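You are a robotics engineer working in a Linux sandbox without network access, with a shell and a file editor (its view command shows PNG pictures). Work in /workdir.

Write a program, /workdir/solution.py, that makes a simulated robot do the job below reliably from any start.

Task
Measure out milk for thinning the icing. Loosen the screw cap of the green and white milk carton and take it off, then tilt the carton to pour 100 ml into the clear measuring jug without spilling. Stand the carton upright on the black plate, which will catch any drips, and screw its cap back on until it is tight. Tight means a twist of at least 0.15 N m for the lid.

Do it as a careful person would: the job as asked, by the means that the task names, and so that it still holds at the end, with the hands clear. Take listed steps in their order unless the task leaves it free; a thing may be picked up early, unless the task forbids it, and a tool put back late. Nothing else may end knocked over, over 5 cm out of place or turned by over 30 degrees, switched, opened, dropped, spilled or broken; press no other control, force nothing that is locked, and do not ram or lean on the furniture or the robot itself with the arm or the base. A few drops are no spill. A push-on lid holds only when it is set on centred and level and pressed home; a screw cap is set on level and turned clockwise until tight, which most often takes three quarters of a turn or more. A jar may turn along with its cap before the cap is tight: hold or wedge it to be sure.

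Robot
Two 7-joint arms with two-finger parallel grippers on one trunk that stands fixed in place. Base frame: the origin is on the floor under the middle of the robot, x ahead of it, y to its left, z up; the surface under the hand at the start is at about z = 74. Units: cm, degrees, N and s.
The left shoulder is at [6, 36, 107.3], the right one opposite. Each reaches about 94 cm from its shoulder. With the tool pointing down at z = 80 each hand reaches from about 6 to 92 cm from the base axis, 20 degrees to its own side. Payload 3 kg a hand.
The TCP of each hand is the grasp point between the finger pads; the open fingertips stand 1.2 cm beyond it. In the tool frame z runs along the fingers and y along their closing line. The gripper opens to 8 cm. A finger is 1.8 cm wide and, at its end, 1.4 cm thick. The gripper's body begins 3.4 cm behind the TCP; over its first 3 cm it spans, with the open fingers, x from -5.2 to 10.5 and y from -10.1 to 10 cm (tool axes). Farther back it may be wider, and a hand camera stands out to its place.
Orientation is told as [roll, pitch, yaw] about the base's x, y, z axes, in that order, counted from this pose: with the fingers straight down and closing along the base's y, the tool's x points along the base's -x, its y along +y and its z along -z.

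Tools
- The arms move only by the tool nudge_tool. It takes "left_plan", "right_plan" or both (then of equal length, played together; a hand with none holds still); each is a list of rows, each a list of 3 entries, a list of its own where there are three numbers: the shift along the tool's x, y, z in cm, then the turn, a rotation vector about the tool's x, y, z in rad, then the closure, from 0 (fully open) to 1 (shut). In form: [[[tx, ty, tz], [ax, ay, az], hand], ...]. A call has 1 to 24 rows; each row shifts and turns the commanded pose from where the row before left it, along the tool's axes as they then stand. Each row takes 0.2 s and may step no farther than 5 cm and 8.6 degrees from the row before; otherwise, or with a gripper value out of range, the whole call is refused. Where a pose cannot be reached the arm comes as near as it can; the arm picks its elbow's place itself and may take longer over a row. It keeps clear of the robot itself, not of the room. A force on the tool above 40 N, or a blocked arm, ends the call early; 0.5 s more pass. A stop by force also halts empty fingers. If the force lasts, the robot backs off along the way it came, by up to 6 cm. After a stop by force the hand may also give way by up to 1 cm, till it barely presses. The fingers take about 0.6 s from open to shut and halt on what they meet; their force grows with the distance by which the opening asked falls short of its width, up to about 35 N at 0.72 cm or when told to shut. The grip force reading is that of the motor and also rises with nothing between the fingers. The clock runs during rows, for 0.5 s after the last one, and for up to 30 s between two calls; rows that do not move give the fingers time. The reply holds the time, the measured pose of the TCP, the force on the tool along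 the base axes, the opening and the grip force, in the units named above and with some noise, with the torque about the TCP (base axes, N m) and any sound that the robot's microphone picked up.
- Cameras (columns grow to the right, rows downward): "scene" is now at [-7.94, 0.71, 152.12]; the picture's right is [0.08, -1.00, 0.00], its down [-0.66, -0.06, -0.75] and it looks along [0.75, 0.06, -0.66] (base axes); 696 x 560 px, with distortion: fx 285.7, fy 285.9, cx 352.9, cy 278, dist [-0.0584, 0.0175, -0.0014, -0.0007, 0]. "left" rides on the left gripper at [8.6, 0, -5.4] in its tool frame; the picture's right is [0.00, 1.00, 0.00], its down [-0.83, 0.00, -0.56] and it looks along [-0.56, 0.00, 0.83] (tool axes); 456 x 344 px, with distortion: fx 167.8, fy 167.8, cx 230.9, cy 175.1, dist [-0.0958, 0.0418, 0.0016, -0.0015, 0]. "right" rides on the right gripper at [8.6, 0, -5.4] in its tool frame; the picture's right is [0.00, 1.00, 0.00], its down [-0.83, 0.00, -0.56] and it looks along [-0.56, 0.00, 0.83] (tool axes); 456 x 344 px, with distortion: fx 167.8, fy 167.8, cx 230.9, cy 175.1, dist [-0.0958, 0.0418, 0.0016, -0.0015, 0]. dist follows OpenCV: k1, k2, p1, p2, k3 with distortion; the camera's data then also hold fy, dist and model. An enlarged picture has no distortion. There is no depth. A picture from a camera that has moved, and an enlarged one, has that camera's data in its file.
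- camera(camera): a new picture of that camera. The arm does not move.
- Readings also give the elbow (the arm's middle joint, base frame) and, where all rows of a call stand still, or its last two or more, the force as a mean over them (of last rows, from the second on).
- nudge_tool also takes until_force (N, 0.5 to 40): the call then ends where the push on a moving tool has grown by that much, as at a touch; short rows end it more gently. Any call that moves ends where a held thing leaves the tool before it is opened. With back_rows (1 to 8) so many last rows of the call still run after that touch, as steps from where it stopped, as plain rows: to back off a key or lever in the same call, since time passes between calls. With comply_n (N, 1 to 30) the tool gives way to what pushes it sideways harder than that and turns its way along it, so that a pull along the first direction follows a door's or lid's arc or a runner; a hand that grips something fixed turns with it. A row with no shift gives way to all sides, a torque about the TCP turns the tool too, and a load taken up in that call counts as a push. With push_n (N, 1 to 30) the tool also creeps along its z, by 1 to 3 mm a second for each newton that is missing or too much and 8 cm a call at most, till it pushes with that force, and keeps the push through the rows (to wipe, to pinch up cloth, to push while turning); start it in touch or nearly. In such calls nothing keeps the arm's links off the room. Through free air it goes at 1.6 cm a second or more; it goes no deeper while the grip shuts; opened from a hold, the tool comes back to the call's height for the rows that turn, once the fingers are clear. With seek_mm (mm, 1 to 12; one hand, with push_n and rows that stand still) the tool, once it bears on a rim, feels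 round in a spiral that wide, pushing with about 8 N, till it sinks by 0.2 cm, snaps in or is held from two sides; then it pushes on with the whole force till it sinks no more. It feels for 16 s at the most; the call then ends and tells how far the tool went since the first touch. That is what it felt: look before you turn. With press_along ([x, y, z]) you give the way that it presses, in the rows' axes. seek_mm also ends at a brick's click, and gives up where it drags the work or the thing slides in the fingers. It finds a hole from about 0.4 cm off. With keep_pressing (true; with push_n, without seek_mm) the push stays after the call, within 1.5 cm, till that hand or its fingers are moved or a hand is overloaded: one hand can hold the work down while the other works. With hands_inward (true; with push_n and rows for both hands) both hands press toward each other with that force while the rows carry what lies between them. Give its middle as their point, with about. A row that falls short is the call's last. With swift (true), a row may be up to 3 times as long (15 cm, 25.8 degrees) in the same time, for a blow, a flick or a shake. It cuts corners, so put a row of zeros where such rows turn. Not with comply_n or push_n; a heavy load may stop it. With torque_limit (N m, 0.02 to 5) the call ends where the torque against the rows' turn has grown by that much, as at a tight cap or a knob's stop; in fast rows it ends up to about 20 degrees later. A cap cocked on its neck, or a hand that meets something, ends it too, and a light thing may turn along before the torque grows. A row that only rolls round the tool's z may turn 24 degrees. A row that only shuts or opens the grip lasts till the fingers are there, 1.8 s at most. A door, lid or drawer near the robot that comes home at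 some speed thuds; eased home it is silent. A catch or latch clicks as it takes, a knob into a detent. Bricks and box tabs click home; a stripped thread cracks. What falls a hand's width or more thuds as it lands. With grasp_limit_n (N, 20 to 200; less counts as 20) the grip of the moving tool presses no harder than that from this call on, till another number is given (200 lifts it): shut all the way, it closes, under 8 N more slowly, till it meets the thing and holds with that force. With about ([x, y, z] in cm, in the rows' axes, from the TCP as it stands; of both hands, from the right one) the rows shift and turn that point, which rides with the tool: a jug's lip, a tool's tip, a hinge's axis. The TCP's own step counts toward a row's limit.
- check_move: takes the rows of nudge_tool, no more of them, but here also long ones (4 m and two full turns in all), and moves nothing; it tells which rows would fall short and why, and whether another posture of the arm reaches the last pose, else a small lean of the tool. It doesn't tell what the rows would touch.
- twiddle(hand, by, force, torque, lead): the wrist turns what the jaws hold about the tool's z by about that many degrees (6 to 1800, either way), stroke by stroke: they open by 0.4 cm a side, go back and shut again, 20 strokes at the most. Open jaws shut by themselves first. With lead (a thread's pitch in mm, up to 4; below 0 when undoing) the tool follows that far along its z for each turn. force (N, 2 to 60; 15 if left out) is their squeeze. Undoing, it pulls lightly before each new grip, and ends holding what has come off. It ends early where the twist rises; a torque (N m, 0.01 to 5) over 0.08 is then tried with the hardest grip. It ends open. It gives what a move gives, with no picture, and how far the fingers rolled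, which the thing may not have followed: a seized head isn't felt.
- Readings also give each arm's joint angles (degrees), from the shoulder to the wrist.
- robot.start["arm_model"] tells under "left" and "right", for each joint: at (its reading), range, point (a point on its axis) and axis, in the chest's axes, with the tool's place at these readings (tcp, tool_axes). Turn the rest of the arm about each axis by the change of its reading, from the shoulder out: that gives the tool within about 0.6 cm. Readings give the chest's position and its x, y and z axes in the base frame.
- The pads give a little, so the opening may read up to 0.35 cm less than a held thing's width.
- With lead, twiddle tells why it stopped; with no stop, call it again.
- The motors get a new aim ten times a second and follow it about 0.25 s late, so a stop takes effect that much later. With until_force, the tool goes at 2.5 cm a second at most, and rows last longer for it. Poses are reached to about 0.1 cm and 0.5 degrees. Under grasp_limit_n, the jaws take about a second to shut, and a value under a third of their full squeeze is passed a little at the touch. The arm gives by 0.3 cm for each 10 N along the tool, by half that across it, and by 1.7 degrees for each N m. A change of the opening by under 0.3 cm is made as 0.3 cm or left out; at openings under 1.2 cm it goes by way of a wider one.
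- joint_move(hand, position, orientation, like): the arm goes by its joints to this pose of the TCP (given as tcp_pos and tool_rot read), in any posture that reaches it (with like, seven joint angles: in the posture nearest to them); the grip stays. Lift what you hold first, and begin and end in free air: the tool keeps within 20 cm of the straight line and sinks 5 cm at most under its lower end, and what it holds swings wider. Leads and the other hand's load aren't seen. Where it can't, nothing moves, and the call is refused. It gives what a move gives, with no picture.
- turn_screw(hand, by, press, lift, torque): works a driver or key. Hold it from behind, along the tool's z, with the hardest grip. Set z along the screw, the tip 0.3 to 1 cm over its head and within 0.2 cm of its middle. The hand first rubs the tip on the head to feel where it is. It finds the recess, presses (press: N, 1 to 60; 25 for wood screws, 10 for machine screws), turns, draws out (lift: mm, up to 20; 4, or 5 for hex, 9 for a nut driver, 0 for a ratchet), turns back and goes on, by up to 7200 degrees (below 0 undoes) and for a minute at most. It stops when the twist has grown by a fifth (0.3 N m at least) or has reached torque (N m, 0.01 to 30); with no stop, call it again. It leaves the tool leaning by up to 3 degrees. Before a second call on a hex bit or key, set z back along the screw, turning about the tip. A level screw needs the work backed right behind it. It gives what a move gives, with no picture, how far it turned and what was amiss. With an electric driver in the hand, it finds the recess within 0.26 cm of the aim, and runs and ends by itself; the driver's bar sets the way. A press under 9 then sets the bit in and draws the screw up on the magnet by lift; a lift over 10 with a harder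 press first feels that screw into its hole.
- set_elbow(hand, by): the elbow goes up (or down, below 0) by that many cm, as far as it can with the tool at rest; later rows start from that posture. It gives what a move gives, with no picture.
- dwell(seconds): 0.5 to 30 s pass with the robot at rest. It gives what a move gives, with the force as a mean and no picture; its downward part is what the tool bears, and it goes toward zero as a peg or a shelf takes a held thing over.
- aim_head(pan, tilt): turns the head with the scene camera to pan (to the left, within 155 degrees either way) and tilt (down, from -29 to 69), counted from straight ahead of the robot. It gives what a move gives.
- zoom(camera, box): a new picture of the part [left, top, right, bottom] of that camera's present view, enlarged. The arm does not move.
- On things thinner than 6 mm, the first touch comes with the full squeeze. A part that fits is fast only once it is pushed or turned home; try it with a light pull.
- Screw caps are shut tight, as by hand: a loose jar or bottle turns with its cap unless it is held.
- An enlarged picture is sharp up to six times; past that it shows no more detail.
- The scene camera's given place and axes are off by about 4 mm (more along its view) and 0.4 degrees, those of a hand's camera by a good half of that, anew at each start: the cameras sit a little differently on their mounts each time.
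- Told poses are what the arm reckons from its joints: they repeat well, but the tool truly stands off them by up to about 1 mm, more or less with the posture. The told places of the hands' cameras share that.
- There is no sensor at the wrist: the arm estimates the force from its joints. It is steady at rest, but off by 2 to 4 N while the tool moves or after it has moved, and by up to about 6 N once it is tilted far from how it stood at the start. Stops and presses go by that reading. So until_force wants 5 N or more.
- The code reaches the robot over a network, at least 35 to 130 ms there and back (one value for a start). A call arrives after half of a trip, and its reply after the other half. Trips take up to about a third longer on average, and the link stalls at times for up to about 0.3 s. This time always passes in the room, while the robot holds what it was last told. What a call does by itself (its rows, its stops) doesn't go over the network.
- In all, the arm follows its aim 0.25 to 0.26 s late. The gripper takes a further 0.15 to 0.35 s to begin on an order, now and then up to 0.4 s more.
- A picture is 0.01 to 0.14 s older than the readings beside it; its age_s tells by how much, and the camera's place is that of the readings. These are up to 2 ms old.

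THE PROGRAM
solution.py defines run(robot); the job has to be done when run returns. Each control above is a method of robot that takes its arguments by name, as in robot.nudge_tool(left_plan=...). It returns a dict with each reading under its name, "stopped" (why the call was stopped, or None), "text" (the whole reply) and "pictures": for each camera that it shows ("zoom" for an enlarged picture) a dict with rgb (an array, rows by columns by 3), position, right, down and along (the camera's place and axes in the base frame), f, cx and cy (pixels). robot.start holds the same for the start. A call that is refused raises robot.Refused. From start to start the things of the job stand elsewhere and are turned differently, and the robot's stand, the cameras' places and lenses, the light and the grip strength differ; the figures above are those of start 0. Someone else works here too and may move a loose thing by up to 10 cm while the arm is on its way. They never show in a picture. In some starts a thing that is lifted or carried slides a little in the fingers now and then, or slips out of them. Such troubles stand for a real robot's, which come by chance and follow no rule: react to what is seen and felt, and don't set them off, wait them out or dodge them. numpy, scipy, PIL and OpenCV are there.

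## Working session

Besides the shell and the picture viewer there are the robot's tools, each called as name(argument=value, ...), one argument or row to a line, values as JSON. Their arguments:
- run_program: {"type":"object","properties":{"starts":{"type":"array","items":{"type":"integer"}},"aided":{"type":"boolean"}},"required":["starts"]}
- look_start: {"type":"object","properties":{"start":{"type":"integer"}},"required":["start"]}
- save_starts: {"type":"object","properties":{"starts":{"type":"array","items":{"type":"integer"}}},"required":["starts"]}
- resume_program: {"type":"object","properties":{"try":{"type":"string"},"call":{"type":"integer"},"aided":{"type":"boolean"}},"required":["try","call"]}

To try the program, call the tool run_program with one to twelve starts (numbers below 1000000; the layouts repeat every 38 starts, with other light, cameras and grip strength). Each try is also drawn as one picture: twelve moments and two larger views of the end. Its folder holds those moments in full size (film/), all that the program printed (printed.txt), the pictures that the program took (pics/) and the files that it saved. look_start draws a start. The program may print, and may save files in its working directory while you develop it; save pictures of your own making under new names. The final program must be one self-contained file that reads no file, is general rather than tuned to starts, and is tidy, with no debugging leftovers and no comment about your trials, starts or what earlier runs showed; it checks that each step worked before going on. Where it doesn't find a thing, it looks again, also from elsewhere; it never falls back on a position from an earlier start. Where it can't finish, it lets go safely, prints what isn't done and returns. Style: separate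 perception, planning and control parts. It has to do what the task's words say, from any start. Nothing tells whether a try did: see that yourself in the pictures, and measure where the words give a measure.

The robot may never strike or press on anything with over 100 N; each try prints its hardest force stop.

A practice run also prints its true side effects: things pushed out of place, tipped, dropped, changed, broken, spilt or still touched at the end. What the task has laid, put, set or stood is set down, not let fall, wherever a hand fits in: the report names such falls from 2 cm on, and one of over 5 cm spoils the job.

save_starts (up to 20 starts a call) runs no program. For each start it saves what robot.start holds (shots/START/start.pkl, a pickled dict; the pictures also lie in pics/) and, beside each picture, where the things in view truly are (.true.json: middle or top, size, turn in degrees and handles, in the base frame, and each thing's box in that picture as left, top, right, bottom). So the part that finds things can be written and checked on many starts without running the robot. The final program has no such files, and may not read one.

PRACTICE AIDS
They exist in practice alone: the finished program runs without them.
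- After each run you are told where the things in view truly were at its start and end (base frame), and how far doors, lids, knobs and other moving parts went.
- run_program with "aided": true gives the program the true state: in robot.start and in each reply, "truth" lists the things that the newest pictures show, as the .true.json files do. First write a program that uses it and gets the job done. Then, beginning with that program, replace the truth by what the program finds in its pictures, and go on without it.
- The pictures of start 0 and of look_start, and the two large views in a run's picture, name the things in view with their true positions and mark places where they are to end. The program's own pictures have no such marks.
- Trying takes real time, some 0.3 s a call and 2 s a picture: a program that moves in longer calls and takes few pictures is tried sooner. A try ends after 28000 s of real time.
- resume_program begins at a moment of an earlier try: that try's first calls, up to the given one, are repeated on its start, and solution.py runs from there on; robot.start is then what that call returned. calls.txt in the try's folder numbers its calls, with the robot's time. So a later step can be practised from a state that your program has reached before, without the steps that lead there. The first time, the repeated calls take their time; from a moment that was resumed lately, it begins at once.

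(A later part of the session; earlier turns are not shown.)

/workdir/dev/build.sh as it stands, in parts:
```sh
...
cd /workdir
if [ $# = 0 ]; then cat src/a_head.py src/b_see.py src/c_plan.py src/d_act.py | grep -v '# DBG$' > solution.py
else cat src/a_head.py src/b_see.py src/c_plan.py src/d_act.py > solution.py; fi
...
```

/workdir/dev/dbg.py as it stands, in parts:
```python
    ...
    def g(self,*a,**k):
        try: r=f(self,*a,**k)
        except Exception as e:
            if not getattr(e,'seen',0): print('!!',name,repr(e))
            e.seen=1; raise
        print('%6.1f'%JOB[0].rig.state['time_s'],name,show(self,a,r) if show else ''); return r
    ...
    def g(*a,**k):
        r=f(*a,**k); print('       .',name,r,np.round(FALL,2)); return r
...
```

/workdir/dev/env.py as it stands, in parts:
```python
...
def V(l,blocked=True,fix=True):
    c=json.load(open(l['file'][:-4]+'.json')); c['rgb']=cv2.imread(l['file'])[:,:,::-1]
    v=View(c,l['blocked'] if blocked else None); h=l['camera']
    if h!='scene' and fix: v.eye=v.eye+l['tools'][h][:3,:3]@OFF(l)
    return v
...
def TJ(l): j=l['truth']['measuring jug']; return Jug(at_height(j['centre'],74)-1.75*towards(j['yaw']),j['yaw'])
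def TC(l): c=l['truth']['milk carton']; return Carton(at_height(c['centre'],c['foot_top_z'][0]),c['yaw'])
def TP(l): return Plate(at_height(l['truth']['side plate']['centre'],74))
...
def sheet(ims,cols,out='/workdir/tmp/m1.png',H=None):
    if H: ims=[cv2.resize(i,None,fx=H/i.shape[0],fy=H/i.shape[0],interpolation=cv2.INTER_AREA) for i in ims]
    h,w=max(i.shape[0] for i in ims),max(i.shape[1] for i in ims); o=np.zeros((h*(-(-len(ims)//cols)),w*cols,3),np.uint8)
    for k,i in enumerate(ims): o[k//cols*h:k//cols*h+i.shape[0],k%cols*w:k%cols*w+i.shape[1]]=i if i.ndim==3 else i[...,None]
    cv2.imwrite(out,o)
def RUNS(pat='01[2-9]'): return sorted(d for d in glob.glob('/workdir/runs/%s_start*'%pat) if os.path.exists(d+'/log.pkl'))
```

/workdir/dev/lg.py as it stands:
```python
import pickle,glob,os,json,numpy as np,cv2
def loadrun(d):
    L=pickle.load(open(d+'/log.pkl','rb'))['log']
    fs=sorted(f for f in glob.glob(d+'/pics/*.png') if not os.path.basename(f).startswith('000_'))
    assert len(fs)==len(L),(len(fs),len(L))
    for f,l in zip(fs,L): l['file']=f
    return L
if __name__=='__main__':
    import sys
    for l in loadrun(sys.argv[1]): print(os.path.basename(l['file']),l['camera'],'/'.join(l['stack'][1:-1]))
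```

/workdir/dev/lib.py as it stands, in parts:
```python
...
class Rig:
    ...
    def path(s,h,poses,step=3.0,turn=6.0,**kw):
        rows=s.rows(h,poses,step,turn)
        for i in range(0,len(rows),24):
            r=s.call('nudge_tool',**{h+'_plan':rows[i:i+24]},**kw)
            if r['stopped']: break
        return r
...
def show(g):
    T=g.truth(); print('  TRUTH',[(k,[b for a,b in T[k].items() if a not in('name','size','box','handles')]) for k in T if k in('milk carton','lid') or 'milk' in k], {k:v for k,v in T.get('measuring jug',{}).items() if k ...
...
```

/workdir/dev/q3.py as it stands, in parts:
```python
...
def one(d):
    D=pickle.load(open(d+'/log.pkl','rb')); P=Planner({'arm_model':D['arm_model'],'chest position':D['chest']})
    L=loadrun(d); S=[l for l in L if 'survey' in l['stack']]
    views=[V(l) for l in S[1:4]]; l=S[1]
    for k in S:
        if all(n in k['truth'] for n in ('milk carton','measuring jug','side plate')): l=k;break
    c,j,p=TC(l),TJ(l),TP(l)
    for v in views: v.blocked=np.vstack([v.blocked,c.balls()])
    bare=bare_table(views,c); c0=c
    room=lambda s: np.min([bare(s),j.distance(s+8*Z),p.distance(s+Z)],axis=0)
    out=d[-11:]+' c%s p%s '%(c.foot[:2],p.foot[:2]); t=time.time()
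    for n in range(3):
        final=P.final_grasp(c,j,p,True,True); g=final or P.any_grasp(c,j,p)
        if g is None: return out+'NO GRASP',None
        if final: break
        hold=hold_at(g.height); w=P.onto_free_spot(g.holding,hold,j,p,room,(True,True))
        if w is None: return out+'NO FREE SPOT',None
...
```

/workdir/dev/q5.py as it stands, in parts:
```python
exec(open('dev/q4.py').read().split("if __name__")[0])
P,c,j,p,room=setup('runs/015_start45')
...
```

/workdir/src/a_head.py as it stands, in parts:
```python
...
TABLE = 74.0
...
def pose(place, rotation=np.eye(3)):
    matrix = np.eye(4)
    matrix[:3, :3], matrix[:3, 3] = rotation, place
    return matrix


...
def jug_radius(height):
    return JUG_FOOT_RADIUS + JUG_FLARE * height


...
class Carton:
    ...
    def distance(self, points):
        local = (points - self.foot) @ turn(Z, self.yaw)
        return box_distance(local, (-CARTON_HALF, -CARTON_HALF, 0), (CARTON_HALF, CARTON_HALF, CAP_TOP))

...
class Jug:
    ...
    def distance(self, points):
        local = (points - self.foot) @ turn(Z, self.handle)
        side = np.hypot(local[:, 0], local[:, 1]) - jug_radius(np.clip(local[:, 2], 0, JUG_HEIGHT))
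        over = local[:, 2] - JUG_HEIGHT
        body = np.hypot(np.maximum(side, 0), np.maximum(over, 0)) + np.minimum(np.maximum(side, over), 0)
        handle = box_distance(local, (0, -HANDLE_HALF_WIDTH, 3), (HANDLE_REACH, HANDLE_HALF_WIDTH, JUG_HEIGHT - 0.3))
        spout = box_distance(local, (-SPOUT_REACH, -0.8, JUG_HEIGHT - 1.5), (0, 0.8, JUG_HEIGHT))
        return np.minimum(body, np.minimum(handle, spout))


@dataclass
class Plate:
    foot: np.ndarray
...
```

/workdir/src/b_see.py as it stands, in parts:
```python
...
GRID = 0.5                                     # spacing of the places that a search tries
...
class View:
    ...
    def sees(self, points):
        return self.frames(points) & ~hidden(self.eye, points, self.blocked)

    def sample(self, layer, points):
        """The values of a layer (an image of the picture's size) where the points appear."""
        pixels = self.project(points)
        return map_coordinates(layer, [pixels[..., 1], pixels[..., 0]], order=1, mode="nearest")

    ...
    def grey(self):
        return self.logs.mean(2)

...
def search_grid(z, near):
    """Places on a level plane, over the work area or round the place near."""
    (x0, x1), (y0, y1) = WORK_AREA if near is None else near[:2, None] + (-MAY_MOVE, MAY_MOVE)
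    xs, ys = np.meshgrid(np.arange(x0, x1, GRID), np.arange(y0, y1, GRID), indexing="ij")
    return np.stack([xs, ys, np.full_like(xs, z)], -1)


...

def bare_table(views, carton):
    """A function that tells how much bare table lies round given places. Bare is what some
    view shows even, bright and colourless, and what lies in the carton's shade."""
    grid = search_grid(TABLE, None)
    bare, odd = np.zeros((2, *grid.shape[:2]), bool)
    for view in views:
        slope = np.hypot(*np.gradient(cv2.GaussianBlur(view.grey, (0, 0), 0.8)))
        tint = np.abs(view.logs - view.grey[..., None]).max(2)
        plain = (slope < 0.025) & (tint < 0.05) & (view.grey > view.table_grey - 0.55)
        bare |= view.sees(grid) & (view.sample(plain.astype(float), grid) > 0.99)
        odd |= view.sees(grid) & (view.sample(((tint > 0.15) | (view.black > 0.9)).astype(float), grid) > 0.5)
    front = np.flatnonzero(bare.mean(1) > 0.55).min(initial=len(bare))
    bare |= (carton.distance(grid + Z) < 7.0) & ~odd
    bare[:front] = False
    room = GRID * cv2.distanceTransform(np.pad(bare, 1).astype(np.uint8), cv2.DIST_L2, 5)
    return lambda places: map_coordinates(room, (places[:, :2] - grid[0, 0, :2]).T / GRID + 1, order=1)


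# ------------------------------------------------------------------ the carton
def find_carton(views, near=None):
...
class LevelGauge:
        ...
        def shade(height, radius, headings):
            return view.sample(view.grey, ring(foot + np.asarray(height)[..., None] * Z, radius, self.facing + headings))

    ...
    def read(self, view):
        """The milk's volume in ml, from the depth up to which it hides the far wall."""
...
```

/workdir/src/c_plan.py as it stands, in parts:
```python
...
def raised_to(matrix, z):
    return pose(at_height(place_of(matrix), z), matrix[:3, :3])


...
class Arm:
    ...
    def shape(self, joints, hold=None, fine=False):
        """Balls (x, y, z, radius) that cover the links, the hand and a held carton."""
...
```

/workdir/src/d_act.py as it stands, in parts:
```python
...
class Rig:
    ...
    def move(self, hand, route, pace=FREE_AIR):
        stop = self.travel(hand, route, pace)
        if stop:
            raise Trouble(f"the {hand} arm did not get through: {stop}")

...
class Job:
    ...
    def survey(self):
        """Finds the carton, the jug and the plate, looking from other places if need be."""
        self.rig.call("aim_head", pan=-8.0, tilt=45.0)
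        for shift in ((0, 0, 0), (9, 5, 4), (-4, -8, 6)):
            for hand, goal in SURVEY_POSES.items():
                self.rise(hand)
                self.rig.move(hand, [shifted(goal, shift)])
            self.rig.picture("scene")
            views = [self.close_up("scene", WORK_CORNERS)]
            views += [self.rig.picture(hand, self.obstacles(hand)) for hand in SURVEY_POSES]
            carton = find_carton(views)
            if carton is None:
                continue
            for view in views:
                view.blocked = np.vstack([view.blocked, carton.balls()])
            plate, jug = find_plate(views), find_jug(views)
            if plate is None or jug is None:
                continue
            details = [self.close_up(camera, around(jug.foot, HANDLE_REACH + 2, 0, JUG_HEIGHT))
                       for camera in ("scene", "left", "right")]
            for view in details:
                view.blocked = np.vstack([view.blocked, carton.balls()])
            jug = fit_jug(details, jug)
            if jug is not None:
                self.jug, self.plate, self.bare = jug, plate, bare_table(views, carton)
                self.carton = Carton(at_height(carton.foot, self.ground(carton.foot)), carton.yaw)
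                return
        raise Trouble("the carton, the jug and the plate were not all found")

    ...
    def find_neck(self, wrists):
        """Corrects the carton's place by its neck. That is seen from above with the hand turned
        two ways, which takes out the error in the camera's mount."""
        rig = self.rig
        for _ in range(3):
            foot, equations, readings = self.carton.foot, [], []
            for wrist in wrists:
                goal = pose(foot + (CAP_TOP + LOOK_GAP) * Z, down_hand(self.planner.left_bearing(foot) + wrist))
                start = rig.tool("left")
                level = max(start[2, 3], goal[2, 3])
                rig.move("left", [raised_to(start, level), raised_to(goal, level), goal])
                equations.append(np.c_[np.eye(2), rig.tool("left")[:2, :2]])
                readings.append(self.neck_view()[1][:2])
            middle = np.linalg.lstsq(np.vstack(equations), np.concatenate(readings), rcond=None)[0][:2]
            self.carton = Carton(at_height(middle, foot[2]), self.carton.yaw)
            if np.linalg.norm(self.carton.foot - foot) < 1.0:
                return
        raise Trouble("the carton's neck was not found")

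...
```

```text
....................................................................................................................................................................................................................................................................................................................................................................................................................................................................................................................................................................................................................................................................................................................................................................................................................................................................................................................................................................................................................................................................................................................................................................................................................................................................................................................................................................................................................................................................................................................................................................................................................................................................................................................................................................................................................................................................................................................................................................................................................................................................................................................................................................................
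END [] 100 ml at 85.1 465.3

start 12: the program ran to its end; ended at 366 s after 243 calls; force stops 0; side effects: none; picture: runs/016_start12/film.png
truly, at the start (base frame, cm): milk carton middle [60.5, -1.8, 85.6], turned -38.0 degrees; measuring jug middle [69.6, -33.4, 81.2], turned -112.0 degrees; side plate middle [76.5, 18.2, 75.0], turned -91.0 degrees; lid middle [60.5, -1.8, 97.1], turned -39.0 degrees
truly, at the end (base frame, cm): milk carton middle [75.8, 17.8, 86.3], turned 14.0 degrees; measuring jug middle [69.6, -33.4, 81.2], turned -112.0 degrees; side plate middle [76.5, 18.2, 75.0], turned -91.0 degrees; lid middle [75.8, 17.8, 97.7], turned -118.0 degrees; teaspoon middle [63.0, 33.5, 74.7], turned -180.0 degrees; lid middle [61.0, 55.5, 80.6], turned 90.0 degrees; side plate middle [83.0, 44.0, 75.0], turned 90.0 degrees
.93, 17.78, 74.6 ]), yaw=13.732273789238775) TRUE milk [75.8, 17.8] y14 t0 z[74.6, 97.9]
    nudge_tool 365.4 left [74.26, 34.67, 117.5] q [ -3  24   2  70   6  85 -85] F [-0.7, -0.8, -0.3] M [-0.13, -0.04, 0.07] o 8.01 
 365.4 look_at_plate Plate(foot=array([75.9 , 18.01, 74.  ])) same True TRUE side [76.5, 18.2] y-91 t0 z[74.0, 76.0]
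 365.4 stands_on_plate True
DONE
....................................................................................................................................................................................................................................................................................................................................................................................................................................................................................................................................................................................................................................................................................................................................................................................................................................................................................................................................................................................................................................................................................................................................................................................................................................................................................................................................................................................................................................................................................................................................................................................................................................................................................................................................................................................................................................................................................................................................................................................................................................................................................................................................................................................
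END [] 100 ml at 81.9 365.4

start 13: the program ran to its end; ended at 399 s after 281 calls; force stops 0; side effects: none; picture: runs/016_start13/film.png
truly, at the start (base frame, cm): milk carton middle [53.3, 15.3, 85.6], turned 111.0 degrees; measuring jug middle [61.4, -30.6, 81.2], turned -158.0 degrees; side plate middle [69.0, 19.0, 75.0], turned 90.0 degrees; lid middle [53.3, 15.3, 97.1], turned 111.0 degrees
truly, at the end (base frame, cm): milk carton middle [69.0, 18.7, 86.3], turned 87.0 degrees; measuring jug middle [61.4, -30.6, 81.2], turned -158.0 degrees; side plate middle [69.0, 19.0, 75.0], turned 90.0 degrees; lid middle [69.0, 18.7, 97.7], turned 142.0 degrees; teaspoon middle [63.0, 33.5, 74.7], turned -180.0 degrees; lid middle [61.0, 55.5, 80.6], turned 90.0 degrees; teaspoon middle [61.2, 37.1, 74.7], turned 178.0 degrees; teaspoon middle [63.4, 40.7, 74.7], turned 176.0 degrees
9 , 18.65, 74.6 ]), yaw=-3.2946721233983256) TRUE milk [69.0, 18.7] y87 t0 z[74.6, 97.9]
    nudge_tool 398.9 left [67.48, 35.4, 117.61] q [  0   9  -2  92   7  79 -89] F [-1.7, -0.9, -2.1] M [-0.08, -0.04, -0.16] o 8.0 
 398.9 look_at_plate Plate(foot=array([69.27, 19.95, 74.  ])) same False TRUE side [69.0, 19.0] y90 t0 z[74.0, 76.0]
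 398.9 stands_on_plate True
DONE
....................................................................................................................................................................................................................................................................................................................................................................................................................................................................................................................................................................................................................................................................................................................................................................................................................................................................................................................................................................................................................................................................................................................................................................................................................................................................................................................................................................................................................................................................................................................................................................................................................................................................................................................................................................................................................................................................................................................................................................................................................................................................................................................................................................................
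END [] 101 ml at 88.3 398.9

start 14: the program ran to its end; ended at 515 s after 271 calls; force stops 0; side effects: none; picture: runs/016_start14/film.png
truly, at the start (base frame, cm): milk carton middle [54.1, -2.2, 85.6], turned -4.0 degrees; measuring jug middle [59.5, -35.9, 81.2], turned -144.0 degrees; side plate middle [63.2, 24.4, 75.0], turned 85.0 degrees; lid middle [54.1, -2.2, 97.1], turned -4.0 degrees
truly, at the end (base frame, cm): milk carton middle [63.3, 24.5, 86.3], turned 2.0 degrees; measuring jug middle [59.5, -35.9, 81.2], turned -144.0 degrees; side plate middle [63.2, 24.4, 75.0], turned 84.0 degrees; lid middle [63.3, 24.5, 97.7], turned 50.0 degrees; teaspoon middle [63.0, 38.5, 74.7], turned -180.0 degrees; teaspoon middle [61.2, 42.1, 74.7], turned 178.0 degrees
 71   27  -11   94 -104   61  -54] F [-3.2, -0.9, -4.0] M [-0.13, -0.09, -0.15] o 7.96 
 514.8 look_at_carton True Carton(foot=array([63.31, 24.58, 74.6 ]), yaw=2.208676611097374) TRUE milk [63.3, 24.5] y2 t0 z[74.6, 97.9]
 514.8 look_at_plate Plate(foot=array([62.99, 24.46, 74.  ])) same True TRUE side [63.2, 24.4] y84 t0 z[74.0, 76.0]
 514.8 stands_on_plate True
DONE
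....................................................................................................................................................................................................................................................................................................................................................................................................................................................................................................................................................................................................................................................................................................................................................................................................................................................................................................................................................................................................................................................................................................................................................................................................................................................................................................................................................................................................................................................................................................................................................................................................................................................................................................................................................................................................................................................................................................................................................................................................................................................................................................................................................................................
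END [] 98 ml at 83.2 514.8

start 16: the program ran to its end; ended at 356 s after 236 calls; force stops 0; side effects: none; picture: runs/016_start16/film.png
truly, at the start (base frame, cm): milk carton middle [54.4, -2.3, 85.6], turned -34.0 degrees; measuring jug middle [60.4, -19.7, 81.2], turned -91.0 degrees; side plate middle [59.2, 18.4, 75.0], turned 14.0 degrees; lid middle [54.4, -2.3, 97.1], turned -34.0 degrees; teaspoon middle [63.0, 33.5, 74.7], turned -180.0 degrees; teaspoon middle [61.2, 37.1, 74.7], turned 178.0 degrees; teaspoon middle [63.4, 40.7, 74.7], turned 176.0 degrees
truly, at the end (base frame, cm): milk carton middle [58.9, 18.7, 86.3], turned 2.0 degrees; measuring jug middle [60.4, -19.7, 81.2], turned -90.0 degrees; side plate middle [59.2, 18.4, 75.0], turned 14.0 degrees; lid middle [58.9, 18.7, 97.7], turned -145.0 degrees; teaspoon middle [63.0, 33.5, 74.7], turned -180.0 degrees; teaspoon middle [61.2, 37.1, 74.7], turned 178.0 degrees
  97   19  -37  110 -101   59  -49] F [0.3, 1.4, -4.8] M [-0.04, -0.34, -0.41] o 7.96 
 355.7 look_at_carton True Carton(foot=array([58.86, 18.64, 74.6 ]), yaw=1.9887093967458416) TRUE milk [58.9, 18.7] y2 t0 z[74.6, 97.9]
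 355.7 look_at_plate Plate(foot=array([58.87, 18.63, 74.  ])) same True TRUE side [59.2, 18.4] y14 t0 z[74.0, 76.0]
 355.7 stands_on_plate True
DONE
....................................................................................................................................................................................................................................................................................................................................................................................................................................................................................................................................................................................................................................................................................................................................................................................................................................................................................................................................................................................................................................................................................................................................................................................................................................................................................................................................................................................................................................................................................................................................................................................................................................................................................................................................................................................................................................................................................................................................................................................................................................................................................................................................................................................
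END [] 98 ml at 83.5 355.7

start 17: the program ran to its end; ended at 363 s after 264 calls; force stops 0; side effects: plate was pushed out of place; milk is still touched; picture: runs/016_start17/film.png
truly, at the start (base frame, cm): milk carton middle [50.9, -6.5, 85.6], turned 156.0 degrees; measuring jug middle [67.6, -26.0, 81.2], turned 82.0 degrees; side plate middle [59.2, 14.4, 75.0], turned -6.0 degrees; lid middle [50.9, -6.5, 97.1], turned 156.0 degrees; teaspoon middle [58.0, 28.5, 74.7], turned -180.0 degrees; teaspoon middle [56.2, 32.1, 74.7], turned 178.0 degrees; teaspoon middle [58.4, 35.7, 74.7], turned 176.0 degrees
truly, at the end (base frame, cm): milk carton middle [58.6, 14.2, 86.3], turned 180.0 degrees; measuring jug middle [67.6, -26.0, 81.2], turned 82.0 degrees; side plate middle [59.2, 14.4, 75.0], turned -6.0 degrees; teaspoon middle [58.0, 28.5, 74.7], turned -180.0 degrees; teaspoon middle [56.2, 32.1, 74.7], turned 178.0 degrees; teaspoon middle [58.4, 35.7, 74.7], turned 176.0 degrees; lid middle [83.7, 27.6, 75.2], turned 11.0 degrees; side plate middle [81.2, 32.5, 75.0], turned 117.0 degrees; wiping cloth middle [79.2, -6.3, 74.1], its own corners [[87.6, -15.2, 74.2], [88.1, 1.7, 74.2], [71.3, 2.4, 74.1], [70.8, -14.5, 74.1]], 100% lying open; lid middle [56.0, 50.5, 80.6], turned 90.0 degrees; pan of teal food paint middle [93.4, 10.0, 74.7], turned 78.0 degrees; take-home box middle [56.0, 50.5, 77.4], turned 90.0 degrees; pan of yellow food paint middle [92.8, 24.7, 74.7], turned 115.0 degrees; pan of pink food paint middle [96.0, 18.2, 74.7], turned 98.0 degrees; empty baking case middle [94.6, 41.8, 75.5], turned 90.0 degrees; sprinkle dish middle [87.0, 53.0, 76.3], turned 90.0 degrees
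-0.8, 1.4] M [0.22, 0.34, 0.05] o 7.96 ['left hand out of reach, approached as far as the arm can: row 1 (row 1: the arm is stretched; short by 0.9 cm and 0.0 degrees)']
!! let_go Trouble('the left arm did not get through: it fell 2.1 cm and 0 degrees short')
While letting go: the left arm did not get through: it fell 2.1 cm and 0 degrees short
.....................................................................................................................................................................................................................................................................................................................................................................................................................................................................................................................................................................................................................................................................................................................................................................................................................................................................................................................................................................................................................................................................................................................................................................................................................................................................................................................................................................................................................................................................................................................................................................................................................................................................................................................................................................................................................................................................................................................................................................................................................................................................................................................................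...............................................
END ['screw the cap on tight'] 100 ml at 88.2 362.9

start 19: the program ran to its end; ended at 55 s after 37 calls; force stops 0; side effects: none; picture: runs/016_start19/film.png
truly, at the start (base frame, cm): milk carton middle [66.3, -6.5, 85.6], turned -173.0 degrees; measuring jug middle [67.4, -31.6, 81.2], turned 68.0 degrees; side plate middle [69.0, 14.0, 75.0], turned 90.0 degrees; lid middle [66.3, -6.5, 97.1], turned -173.0 degrees
truly, at the end (base frame, cm): milk carton middle [66.3, -6.5, 85.6], turned -173.0 degrees; measuring jug middle [67.4, -31.6, 81.2], turned 68.0 degrees; side plate middle [69.0, 14.0, 75.0], turned 90.0 degrees; lid middle [66.3, -6.5, 97.1], turned -173.0 degrees
  nudge_tool 52.5 right [57.02, -7.68, 82.5] q [  58   38  -16  134 -142   77    2] F [3.7, 2.5, 1.2] M [0.16, 0.13, -0.2] o 7.95 
    nudge_tool 55.1 right [57.07, -7.67, 114.07] q [  55  -10  -20  140 -141   49  -32] F [2.2, 2.2, 0.4] M [0.21, 0.13, -0.27] o 7.95 
  55.1 let_go 
...................................................................................................................................................................................................................................................................................................................................................................................................................................................................................................................................................................................................................................................................................................................................................................................................................................................................................................................................................................................................................................................................................................................................................................................................................................................................................................................................................................................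.................................................................................................................................................................................................................................................................................................................................................................................................................................................................................................................................................................................................................................................................................................................................................................................................
END ['take the cap off', 'pour 100 ml', 'stand the carton on the plate', 'screw the cap on tight'] 0 ml at 45.0 55.1

start 21: the program ran to its end; ended at 424 s after 268 calls; force stops 0; side effects: none; picture: runs/016_start21/film.png
truly, at the start (base frame, cm): milk carton middle [50.4, -2.8, 85.6], turned -143.0 degrees; measuring jug middle [66.1, -27.8, 81.2], turned -179.0 degrees; side plate middle [54.0, 18.9, 75.0], turned 10.0 degrees; lid middle [50.4, -2.8, 97.1], turned -144.0 degrees; teaspoon middle [58.0, 33.5, 74.7], turned -180.0 degrees; teaspoon middle [56.2, 37.1, 74.7], turned 178.0 degrees; teaspoon middle [58.4, 40.7, 74.7], turned 176.0 degrees
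truly, at the end (base frame, cm): milk carton middle [53.9, 18.6, 86.3], turned -85.0 degrees; measuring jug middle [66.1, -27.8, 81.2], turned -179.0 degrees; side plate middle [54.0, 18.9, 75.0], turned 10.0 degrees; lid middle [53.9, 18.6, 97.7], turned 117.0 degrees; lid middle [56.0, 55.5, 80.6], turned 90.0 degrees; teaspoon middle [56.2, 37.1, 74.7], turned 178.0 degrees; teaspoon middle [59.0, 33.5, 74.7], turned -180.0 degrees; teaspoon middle [58.4, 40.7, 74.7], turned 176.0 degrees
[54.02, 18.78, 74.6 ]), yaw=4.933475149329467) TRUE milk [53.9, 18.6] y-85 t0 z[74.6, 97.9]
    nudge_tool 423.2 left [53.92, 35.52, 117.68] q [  7 -15  -8 120   5  75 -92] F [-1.5, -0.7, 0.5] M [-0.02, 0.15, -0.12] o 8.0 
 423.2 look_at_plate Plate(foot=array([53.93, 18.71, 74.  ])) same True TRUE side [54.0, 18.9] y10 t0 z[74.0, 76.0]
 423.2 stands_on_plate True
DONE
........................................................................................................................................................................................................................................................................................................................................................................................................................................................................................................................................................................................................................................................................................................................................................................................................................................................................................................................................................................................................................................................................................................................................................................................................................................................................................................................................................................................................................................................................................................................................................................................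............................................................................................................................................................................................................................................................................................................................................................................................................................................................................................................................................................................................
END [] 95 ml at 85.7 423.2

start 22: the program ran to its end; ended at 426 s after 270 calls; force stops 0; side effects: none; picture: runs/016_start22/film.png
truly, at the start (base frame, cm): milk carton middle [70.1, 5.7, 85.6], turned -3.0 degrees; measuring jug middle [57.5, -33.0, 81.2], turned 169.0 degrees; side plate middle [65.3, 24.4, 75.0], turned -90.0 degrees; lid middle [70.1, 5.7, 97.1], turned -3.0 degrees
truly, at the end (base frame, cm): milk carton middle [63.7, 24.7, 86.3], turned 2.0 degrees; measuring jug middle [57.5, -33.0, 81.2], turned 169.0 degrees; side plate middle [65.3, 24.4, 75.0], turned -91.0 degrees; lid middle [63.7, 24.7, 97.7], turned -2.0 degrees; teaspoon middle [63.0, 38.5, 74.7], turned -180.0 degrees; teaspoon middle [61.2, 42.1, 74.7], turned 178.0 degrees
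3] q [ 88  32 -35  92 -94  52 -54] F [1.1, 1.5, 0.3] M [-0.14, -0.08, -0.05] o 7.96 
 426.1 look_at_carton True Carton(foot=array([63.68, 24.68, 74.6 ]), yaw=2.9856888274385147) TRUE milk [63.7, 24.7] y2 t0 z[74.6, 97.9]
 426.1 look_at_plate Plate(foot=array([64.73, 24.78, 74.  ])) same True TRUE side [65.3, 24.4] y-91 t0 z[74.0, 76.0]
 426.1 stands_on_plate True
DONE
.............................................................................................................................................................................................................................................................................................................................................................................................................................................................................................................................................................................................................................................................................................................................................................................................................................................................................................................................................................................................................................................................................................................................................................................................................................................................................................................................................................................................................................................................................................................................................................................................................................................................................................................................................................................................................................................................................................................................................................................................................................................................................................................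.......................................................................
END [] 101 ml at 83.2 426.1
```

```bash
cd /workdir; cat > dev/show.sh <<'E'
#!/bin/bash
# show.sh run from-regex n width
grep -v '^\.\.\.' /workdir/runs/$1/printed.txt | sed 's/foot=array//g; s/np.float64//g; s/array//g; s/stopped in row/row/; s/; the commanded pose.*//; s/ the force on the tool changed by as much as was asked/touch/' | sed -n "/$2/,\$p" | head -${3:-20} | cut -c1-${4:-200}
E
chmod +x dev/show.sh; for s in 4 8 19; do grep -B5 -m1 '^!!' runs/016_start$s/printed.txt | cut -c1-260; echo; done; dev/show.sh 016_start6 unscrew 14; dev/show.sh 016_start6 close_in.*74.6 30 260
```

```text
    nudge_tool 30.4 right [61.29, -14.94, 82.53] q [ 74  61 -38 102 -54  73 -35] F [1.2, -2.2, 0.6] M [0.1, -0.19, -0.25] o 8.0 
    nudge_tool 32.5 right [61.29, -14.92, 82.53] q [ 74  61 -38 102 -54  73 -36] F [1.42, -2.12, 0.73] M [0.11, -0.18, -0.32] o 6.84 
  32.5 close_in Carton(foot=array([ 61.52, -15.25,  74.  ]), yaw=np.float64(-60.07352732803548)) h8.5 -> True 6.84 TRUE milk [61.5, -15.3] y-151 t0 z[74.0, 97.3]
    nudge_tool 36.0 left [50.52, 9.84, 119.84] q [ -8 -10  35 109   6  79   5] F [-0.2, 2.9, -0.4] M [-0.44, 0.05, 0.07] o 8.0 
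    nudge_tool 38.8 left [60.17, -12.11, 119.87] q [ 32  50  34  27 -26 107  16] F [0.3, 2.2, -1.6] M [-0.26, 0.17, 0.07] o 8.0 ['left hand out of reach, approached as far as the arm can: row 8 (row 8: the arm is stretched; short by 3.5 cm and 2.0 degrees)']
!! find_neck Trouble('the left arm did not get through: it fell 16.6 cm and 2 degrees short')

    nudge_tool 27.7 right [63.59, -13.78, 82.51] q [ 78  62 -42 106 -65  61 -30] F [1.6, -2.1, 1.1] M [-0.04, 0.34, 0.2] o 8.01 
    nudge_tool 29.7 right [63.61, -13.73, 82.51] q [ 78  62 -42 106 -65  61 -30] F [1.87, -2.17, 1.24] M [0.08, 0.19, 0.19] o 6.84 
  29.7 close_in Carton(foot=array([ 63.91, -14.09,  74.  ]), yaw=np.float64(-46.59171315491761)) h8.5 -> True 6.84 TRUE milk [63.8, -14.0] y-136 t0 z[74.0, 97.3]
    nudge_tool 33.0 left [52.17, 10.63, 120.09] q [ -8  -8  34 107   4  80   6] F [1.0, 3.8, 0.0] M [-0.45, 0.27, -0.05] o 8.01 
    nudge_tool 35.2 left [62.0, -10.26, 119.96] q [ 31  52  34  24 -27 108  16] F [0.4, 0.1, 0.7] M [0.14, 0.14, 0.06] o 8.01 ['left hand out of reach, approached as far as the arm can: row 7 (row 7: the arm is stretched; short by 0.8 cm and 0.0 degrees)']
!! find_neck Trouble('the left arm did not get through: it fell 16.9 cm and 2 degrees short')

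    nudge_tool 31.6 right [65.92, -6.65, 82.47] q [  52   45  -18  118 -146   68    1] F [1.1, 1.9, 1.1] M [0.03, 0.2, -0.25] o 8.0 
    nudge_tool 33.3 right [65.92, -6.65, 82.49] q [  52   45  -18  118 -146   68    1] F [1.06, 2.11, 1.17] M [0.04, 0.18, -0.3] o 6.85 
  33.3 close_in Carton(foot=array([66.34, -6.59, 74.  ]), yaw=np.float64(7.093480031315572)) h8.5 -> True 6.85 TRUE milk [66.3, -6.5] y-173 t0 z[74.0, 97.3]
    nudge_tool 36.8 left [53.87, 14.64, 119.93] q [ -8  -8  30 108   4  79   5] F [0.2, -0.2, 1.3] M [0.13, -0.02, -0.03] o 8.0 
    nudge_tool 39.6 left [65.76, -5.84, 119.02] q [ 28  52  29  22 -23 108  14] F [0.8, 0.1, 1.7] M [0.03, 0.11, 0.04] o 8.0 ['left hand out of reach, approached as far as the arm can: row 8 (row 8: the arm is stretched; short by 1.0 cm and 0.0 degrees)']
!! find_neck Trouble('the left arm did not get through: it fell 15.4 cm and 1 degrees short')

  81.5 unscrew None None [1.17 0.57] TRUE lid [56.2, -10.4] y-179 t0 z[102.3, 103.4]
    nudge_tool 87.9 left [73.47, 23.55, 104.02] q [-16  30  33  87 -16  68 -90] F [0.1, -0.9, 0.7] M [-0.02, 0.18, -0.11] o 2.65 
    nudge_tool 92.9 left [78.25, 32.94, 76.36] q [ -16   58   24   80  -28   47 -106] F [-1.4, -1.5, 5.9] M [-0.17, 0.13, -0.04] o 2.65 
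    nudge_tool 94.7 left [78.32, 33.02, 76.36] q [ -16   59   24   80  -28   47 -106] F [-1.6, 0.0, 3.0] M [0.02, -0.04, -0.03] o 2.65 ["row 6 (left hand):touch
    nudge_tool 96.7 left [78.39, 33.06, 76.56] q [ -17   58   24   80  -28   47 -106] F [-1.13, -0.17, 2.75] M [0.0, -0.07, 0.01] o 4.91 
    nudge_tool 98.9 left [77.9, 32.89, 80.85] q [ -17   54   26   81  -26   53 -106] F [1.1, 0.7, -2.5] M [-0.16, 0.18, 0.04] o 4.94 
    nudge_tool 100.4 left [77.89, 32.91, 80.81] q [ -17   54   25   81  -27   53 -106] F [0.65, 0.05, -1.72] M [0.1, 0.07, 0.0] o 7.99 
 100.4 look_at_cap True (([78.55, 32.21, 74.55]), ([0., 0., 1.])) [0.07] TRUE lid [78.8, 32.5] y127 t0 z[74.6, 75.7]
    nudge_tool 103.3 left [77.89, 32.9, 113.99] q [ -15   38   30   57  -18   90 -112] F [0.0, -0.6, -1.5] M [-0.02, 0.11, -0.11] o 7.99 
 103.3 put_cap_down None (([78.55, 32.21, 74.55]), ([0., 0., 1.])) [0.07] TRUE lid [78.8, 32.5] y127 t0 z[74.6, 75.7]
    joint_move 106.5 left [33.02, 50.04, 120.01] q [-23 -46  -3 140  -2  86 -25] F [3.2, -1.3, -0.1] M [0.05, 0.29, -0.07] o 7.99 
       . find_jug None [0.48 0.42]
    nudge_tool 111.5 left [56.05, -17.78, 118.33] q [ 22  34  37  63 -16  79 -17] F [0.1, 0.8, -0.3] M [-0.14, 0.32, -0.13] o 7.99 
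       . find_jug Jug(([ 61.14, -33.49,  74.  ]), handle=0.0) [0.88 0.31]
 283.4 close_in Carton(([59.35, 14.76, 74.6 ]), yaw=(-0.8024317173580613)) h8.5 -> True 6.86 TRUE milk [59.5, 14.6] y-1 t0 z[74.6, 97.9]
    nudge_tool 287.0 left [78.55, 32.17, 81.28] q [  -4   51    9   81   -9   49 -115] F [2.7, -0.3, -0.8] M [-0.06, 0.51, 0.07] o 7.99 
 287.0 look_at_cap True (([78.48, 32.25, 74.55]), ([0., 0., 1.])) [0.07] TRUE lid [78.8, 32.5] y127 t0 z[74.6, 75.7]
    nudge_tool 289.5 left [78.59, 32.23, 76.63] q [  -4   56    9   79  -10   45 -115] F [1.8, 0.0, 6.2] M [-0.17, 0.09, 0.08] o 5.02 
    nudge_tool 291.2 left [78.58, 32.26, 76.56] q [  -4   56    9   79  -10   45 -115] F [0.8, 1.1, 4.0] M [-0.11, 0.01, -0.05] o 5.0 ["row 6 (left hand):touch
    nudge_tool 292.8 left [78.54, 32.23, 76.57] q [  -4   56    9   79  -10   46 -115] F [0.14, -0.27, 4.77] M [-0.23, 0.03, -0.12] o 2.62 
       . cap_in_hand None [inf]
 292.8 held_cap None (([78.48, 32.25, 74.55]), ([0., 0., 1.])) [inf] TRUE lid [78.7, 32.5] y124 t3 z[74.6, 75.9]
    nudge_tool 295.5 left [78.56, 32.29, 76.68] q [  -4   56    9   80  -10   45 -115] F [0.05, 1.18, 1.25] M [-0.33, 0.0, -0.02] o 7.99 
    nudge_tool 298.4 left [78.91, 31.87, 113.54] q [  -4   38   12   55   -8   88 -116] F [-0.3, 0.2, -1.1] M [-0.16, -0.01, 0.01] o 7.99 
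    nudge_tool 301.3 left [78.58, 32.19, 81.34] q [  -5   51   11   81  -11   49 -114] F [2.1, -1.2, 1.4] M [0.15, 0.38, 0.02] o 7.99 
 301.3 look_at_cap True (([80.05, 30.66, 74.55]), ([0., 0., 1.])) [0.07] TRUE lid [80.2, 31.0] y134 t0 z[74.6, 75.7]
    nudge_tool 304.2 left [78.58, 32.22, 113.98] q [  -4   36   12   57   -7   88 -117] F [0.6, -1.4, -1.5] M [0.1, 0.4, 0.1] o 7.99 
    nudge_tool 307.1 left [80.04, 30.66, 81.2] q [  -4   54   11   75  -11   52 -114] F [1.3, 0.4, 0.3] M [-0.19, 0.28, -0.08] o 7.99 
 307.1 look_at_cap True (([79.94, 30.72, 74.55]), ([0., 0., 1.])) [0.07] TRUE lid [80.2, 31.0] y134 t0 z[74.6, 75.7]
    nudge_tool 309.4 left [80.06, 30.59, 76.81] q [  -4   59   10   74  -12   48 -114] F [-0.1, -1.2, 4.9] M [-0.29, 0.06, -0.01] o 5.02 
    nudge_tool 311.5 left [80.04, 30.68, 76.55] q [  -4   59   11   73  -12   48 -114] F [0.7, -0.5, 3.4] M [-0.19, 0.2, 0.01] o 5.02 ["row 8 (left hand):touch
    nudge_tool 313.6 left [80.04, 30.67, 76.7] q [  -4   59   10   73  -12   49 -114] F [1.16, -0.3, 4.64] M [-0.19, 0.15, 0.07] o 2.59 
       . cap_in_hand None [inf]
 313.6 held_cap None (([79.94, 30.72, 74.55]), ([0., 0., 1.])) [inf] TRUE lid [80.2, 31.0] y132 t3 z[74.6, 75.9]
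    nudge_tool 316.0 left [80.05, 30.72, 76.72] q [  -4   59   11   73  -12   49 -114] F [0.87, 0.22, 1.21] M [-0.07, -0.01, -0.01] o 7.97 
    nudge_tool 319.0 left [80.11, 30.55, 113.66] q [  -2   44   14   45   -9   93 -117] F [0.9, 0.0, -0.8] M [0.01, 0.35, 0.13] o 7.97 
    nudge_tool 321.9 left [80.01, 30.78, 81.3] q [  -5   54   12   75  -13   52 -113] F [0.8, -0.6, 0.3] M [0.18, 0.25, 0.1] o 7.97 
 321.9 look_at_cap True (([81.58, 29.05, 74.55]), ([0., 0., 1.])) [0.07] TRUE lid [81.8, 29.4] y142 t0 z[74.6, 75.7]
    nudge_tool 324.8 left [80.05, 30.87, 113.97] q [  -3   42   15   47  -10   92 -116] F [0.9, 0.0, -0.7] M [-0.22, 0.24, -0.05] o 7.97 
    nudge_tool 327.6 left [81.61, 28.97, 81.21] q [  -3   58   13   68  -13   56 -114] F [0.5, -0.4, 0.7] M [-0.09, 0.26, 0.11] o 7.97 
 327.6 look_at_cap True (([81.47, 29.17, 74.55]), ([0., 0., 1.])) [0.07] TRUE lid [81.8, 29.4] y142 t0 z[74.6, 75.7]
    nudge_tool 329.9 left [81.54, 29.14, 76.66] q [  -3   63   13   66  -14   52 -114] F [1.4, 0.3, 3.8] M [-0.38, 0.1, 0.04] o 5.0 
    nudge_tool 331.9 left [81.56, 29.19, 76.62] q [  -3   63   13   66  -14   52 -114] F [1.9, 0.4, 1.9] M [-0.1, 0.22, 0.16] o 4.97 ["row 7 (left hand):touch
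    nudge_tool 333.7 left [81.5, 29.13, 76.65] q [  -3   63   13   66  -14   52 -114] F [2.57, -1.0, 2.22] M [-0.15, 0.28, 0.11] o 2.62 
```

```bash
cd /workdir; cat > dev/q6.py <<'E'
exec(open('dev/env.py').read())
ims=[]
for d in ('016_start6','016_start17','015_start44','016_start12'):
    L=loadrun('runs/'+d); S=[l for l in L if 'survey' in l['stack']]
    views=[V(l) for l in S[1:4]]
    for view in views[:2]:
        slope = np.hypot(*np.gradient(cv2.GaussianBlur(view.grey, (0, 0), 0.8)))
        tint = np.abs(view.logs - view.grey[..., None]).max(2)
        plain = (slope < 0.025) & (tint < 0.05) & (view.grey > view.table_grey - 0.55)
        xs,ys=np.meshgrid(np.arange(100,40,-0.2),np.arange(55,-10,-0.2),indexing='ij'); g=np.stack([xs,ys,0*xs+74],-1)
        rgb=np.stack([view.sample(view.rgb[...,k],g) for k in (2,1,0)],-1).astype(np.uint8)
        s=np.clip(255-view.sample(slope,g)/0.03*255,0,255).astype(np.uint8); m=np.stack([s,s,s],-1); m[view.sample(plain.astype(float),g)<0.99,0]=255
        ims+=[rgb,m]
sheet(ims,4)
E
python3 dev/q6.py
```

```text
(no output)
```

View /workdir/tmp/m1.png

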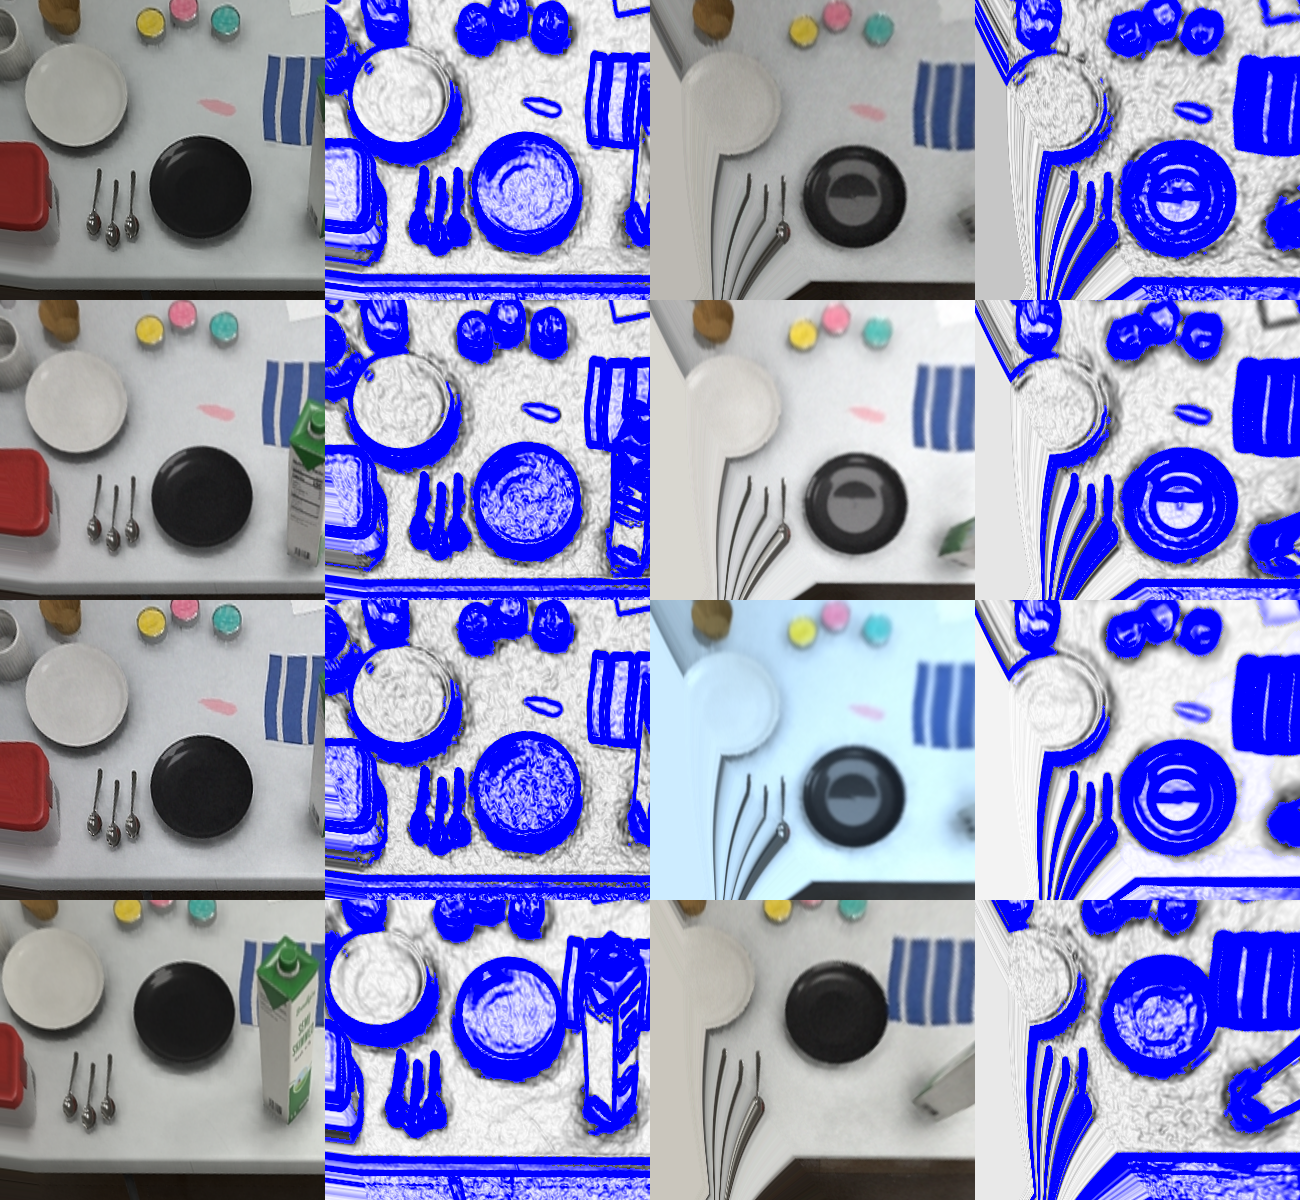

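```bash
cd /workdir; cat > dev/ed.py <<'E'
class F:
    def __init__(s,p): s.p=p; s.s=open(p).read()
    def sub(s,a,b):
        assert s.s.count(a)==1,(s.s.count(a),a); s.s=s.s.replace(a,b)
    def span(s,a,b,new):
        assert s.s.count(a)==1,(s.s.count(a),a); i=s.s.index(a); j=s.s.index(b,i); s.s=s.s[:i]+new+s.s[j:]
    def __enter__(s): return s
    def __exit__(s,t,*a):
        if t is None: open(s.p,'w').write(s.s)
E
python3 - <<'E'
import sys; sys.path.insert(0,'dev')
from ed import F
with F('src/a_head.py') as f:
    f.sub("""        return np.minimum(body, np.minimum(handle, spout))
""","""        return np.minimum(body, np.minimum(handle, spout))

    def balls(self):
        return np.array([(*self.foot + height * Z, jug_radius(height) + 1.2) for height in (2.0, 7.0, 12.0)])
""")
with F('src/b_see.py') as f:
    f.span("def bare_table(","# ------------------------------------------------------------------ the carton",'''def bare_table(views, carton, plate):
    """A function that tells how much bare table lies round given places. Bare is what the first
    view that sees it shows even, bright and colourless, and what lies in the carton's shade.
    The inside of a pale dish looks alike, but no bare line leads there from the carton or the plate."""
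    grid = search_grid(TABLE, None)
    bare, odd, seen = np.zeros((3, *grid.shape[:2]), bool)
    for view in views:
        slope = np.hypot(*np.gradient(cv2.GaussianBlur(view.grey, (0, 0), 0.8)))
        tint = np.abs(view.logs - view.grey[..., None]).max(2)
        plain = (slope < 0.025) & (tint < 0.05) & (view.grey > view.table_grey - 0.55)
        new = view.sees(grid) & ~seen
        bare |= new & (view.sample(plain.astype(float), grid) > 0.9)
        odd |= new & (view.sample(((tint > 0.15) | (view.black > 0.9)).astype(float), grid) > 0.5)
        seen |= new
    front = np.flatnonzero(bare.mean(1) > 0.55).min(initial=len(bare))
    bare |= (carton.distance(grid + Z) < 7.0) & ~odd
    bare[:front] = False
    passable = (bare | (plate.distance(grid + Z) < 2.5) | (carton.distance(grid + Z) < 1.0)).astype(float)
    passable = cv2.medianBlur(passable.astype(np.float32), 3)
    gaps = GRID * cv2.distanceTransform(np.pad(bare, 1).astype(np.uint8), cv2.DIST_L2, 5)[1:-1, 1:-1]

    def read(layer, places):
        return map_coordinates(layer, np.moveaxis(places[..., :2] - grid[0, 0, :2], -1, 0) / GRID, order=1)

    def room(places):
        lines = np.array([np.linspace(thing.foot, places, 90) for thing in (carton, plate)])
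        return read(gaps, places) * (read(passable, lines).min(1).max(0) > 0.5)

    return room


''')
with F('src/d_act.py') as f:
    f.sub("""                self.jug, self.plate, self.bare = jug, plate, bare_table(views, carton)
""","""                for view in views:
                    view.blocked = np.vstack([view.blocked, jug.balls()])
                self.jug, self.plate, self.bare = jug, plate, bare_table(views, carton, plate)
""")
    f.sub("""                level = max(start[2, 3], goal[2, 3])
                rig.move("left", [raised_to(start, level), raised_to(goal, level), goal])
""","""                rig.move("left", [raised_to(start, max(start[2, 3], goal[2, 3])), goal])
""")
for p in ('dev/q3.py','dev/q4.py'):
  with F(p) as f:
    f.s=f.s.replace("c.balls()])","c.balls(),j.balls()])").replace("bare_table(views,c)","bare_table(views,c,p)")
E
cat > dev/q7.py <<'E'
exec(open('dev/env.py').read())
ims=[]
for d in RUNS('01[356]'):
    L=loadrun(d); S=[l for l in L if 'survey' in l['stack']]
    views=[V(l) for l in S[1:4]]
    for l in S:
        if all(n in l['truth'] for n in ('milk carton','measuring jug','side plate')): break
    c,j,p=TC(l),TJ(l),TP(l)
    for v in views: v.blocked=np.vstack([v.blocked,c.balls(),j.balls()])
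    bare=bare_table(views,c,p)
    xs,ys=np.meshgrid(np.arange(92,40,-0.35),np.arange(45,-30,-0.35),indexing='ij'); g=np.stack([xs,ys,0*xs+74],-1)
    rgb=np.stack([views[0].sample(views[0].rgb[...,k],g) for k in (2,1,0)],-1)
    r=bare(g.reshape(-1,3)).reshape(xs.shape); rgb[r>2.9]*=(0.4,0.8,1); rgb[r>5.2]*=(0.4,0.6,1)
    im=rgb.astype(np.uint8).copy(); cv2.putText(im,d.split('start')[1],(2,14),0,.5,(0,0,255),1); ims.append(im)
sheet(ims,6)
E
python3 dev/q7.py
```

```text
Traceback (most recent call last):
  File "/workdir/dev/q7.py", line 10, in <module>
    bare=bare_table(views,c,p)
  File "b_see", line 193, in bare_table
ValueError: operands could not be broadcast together with shapes (104,196) (104,3) 
```

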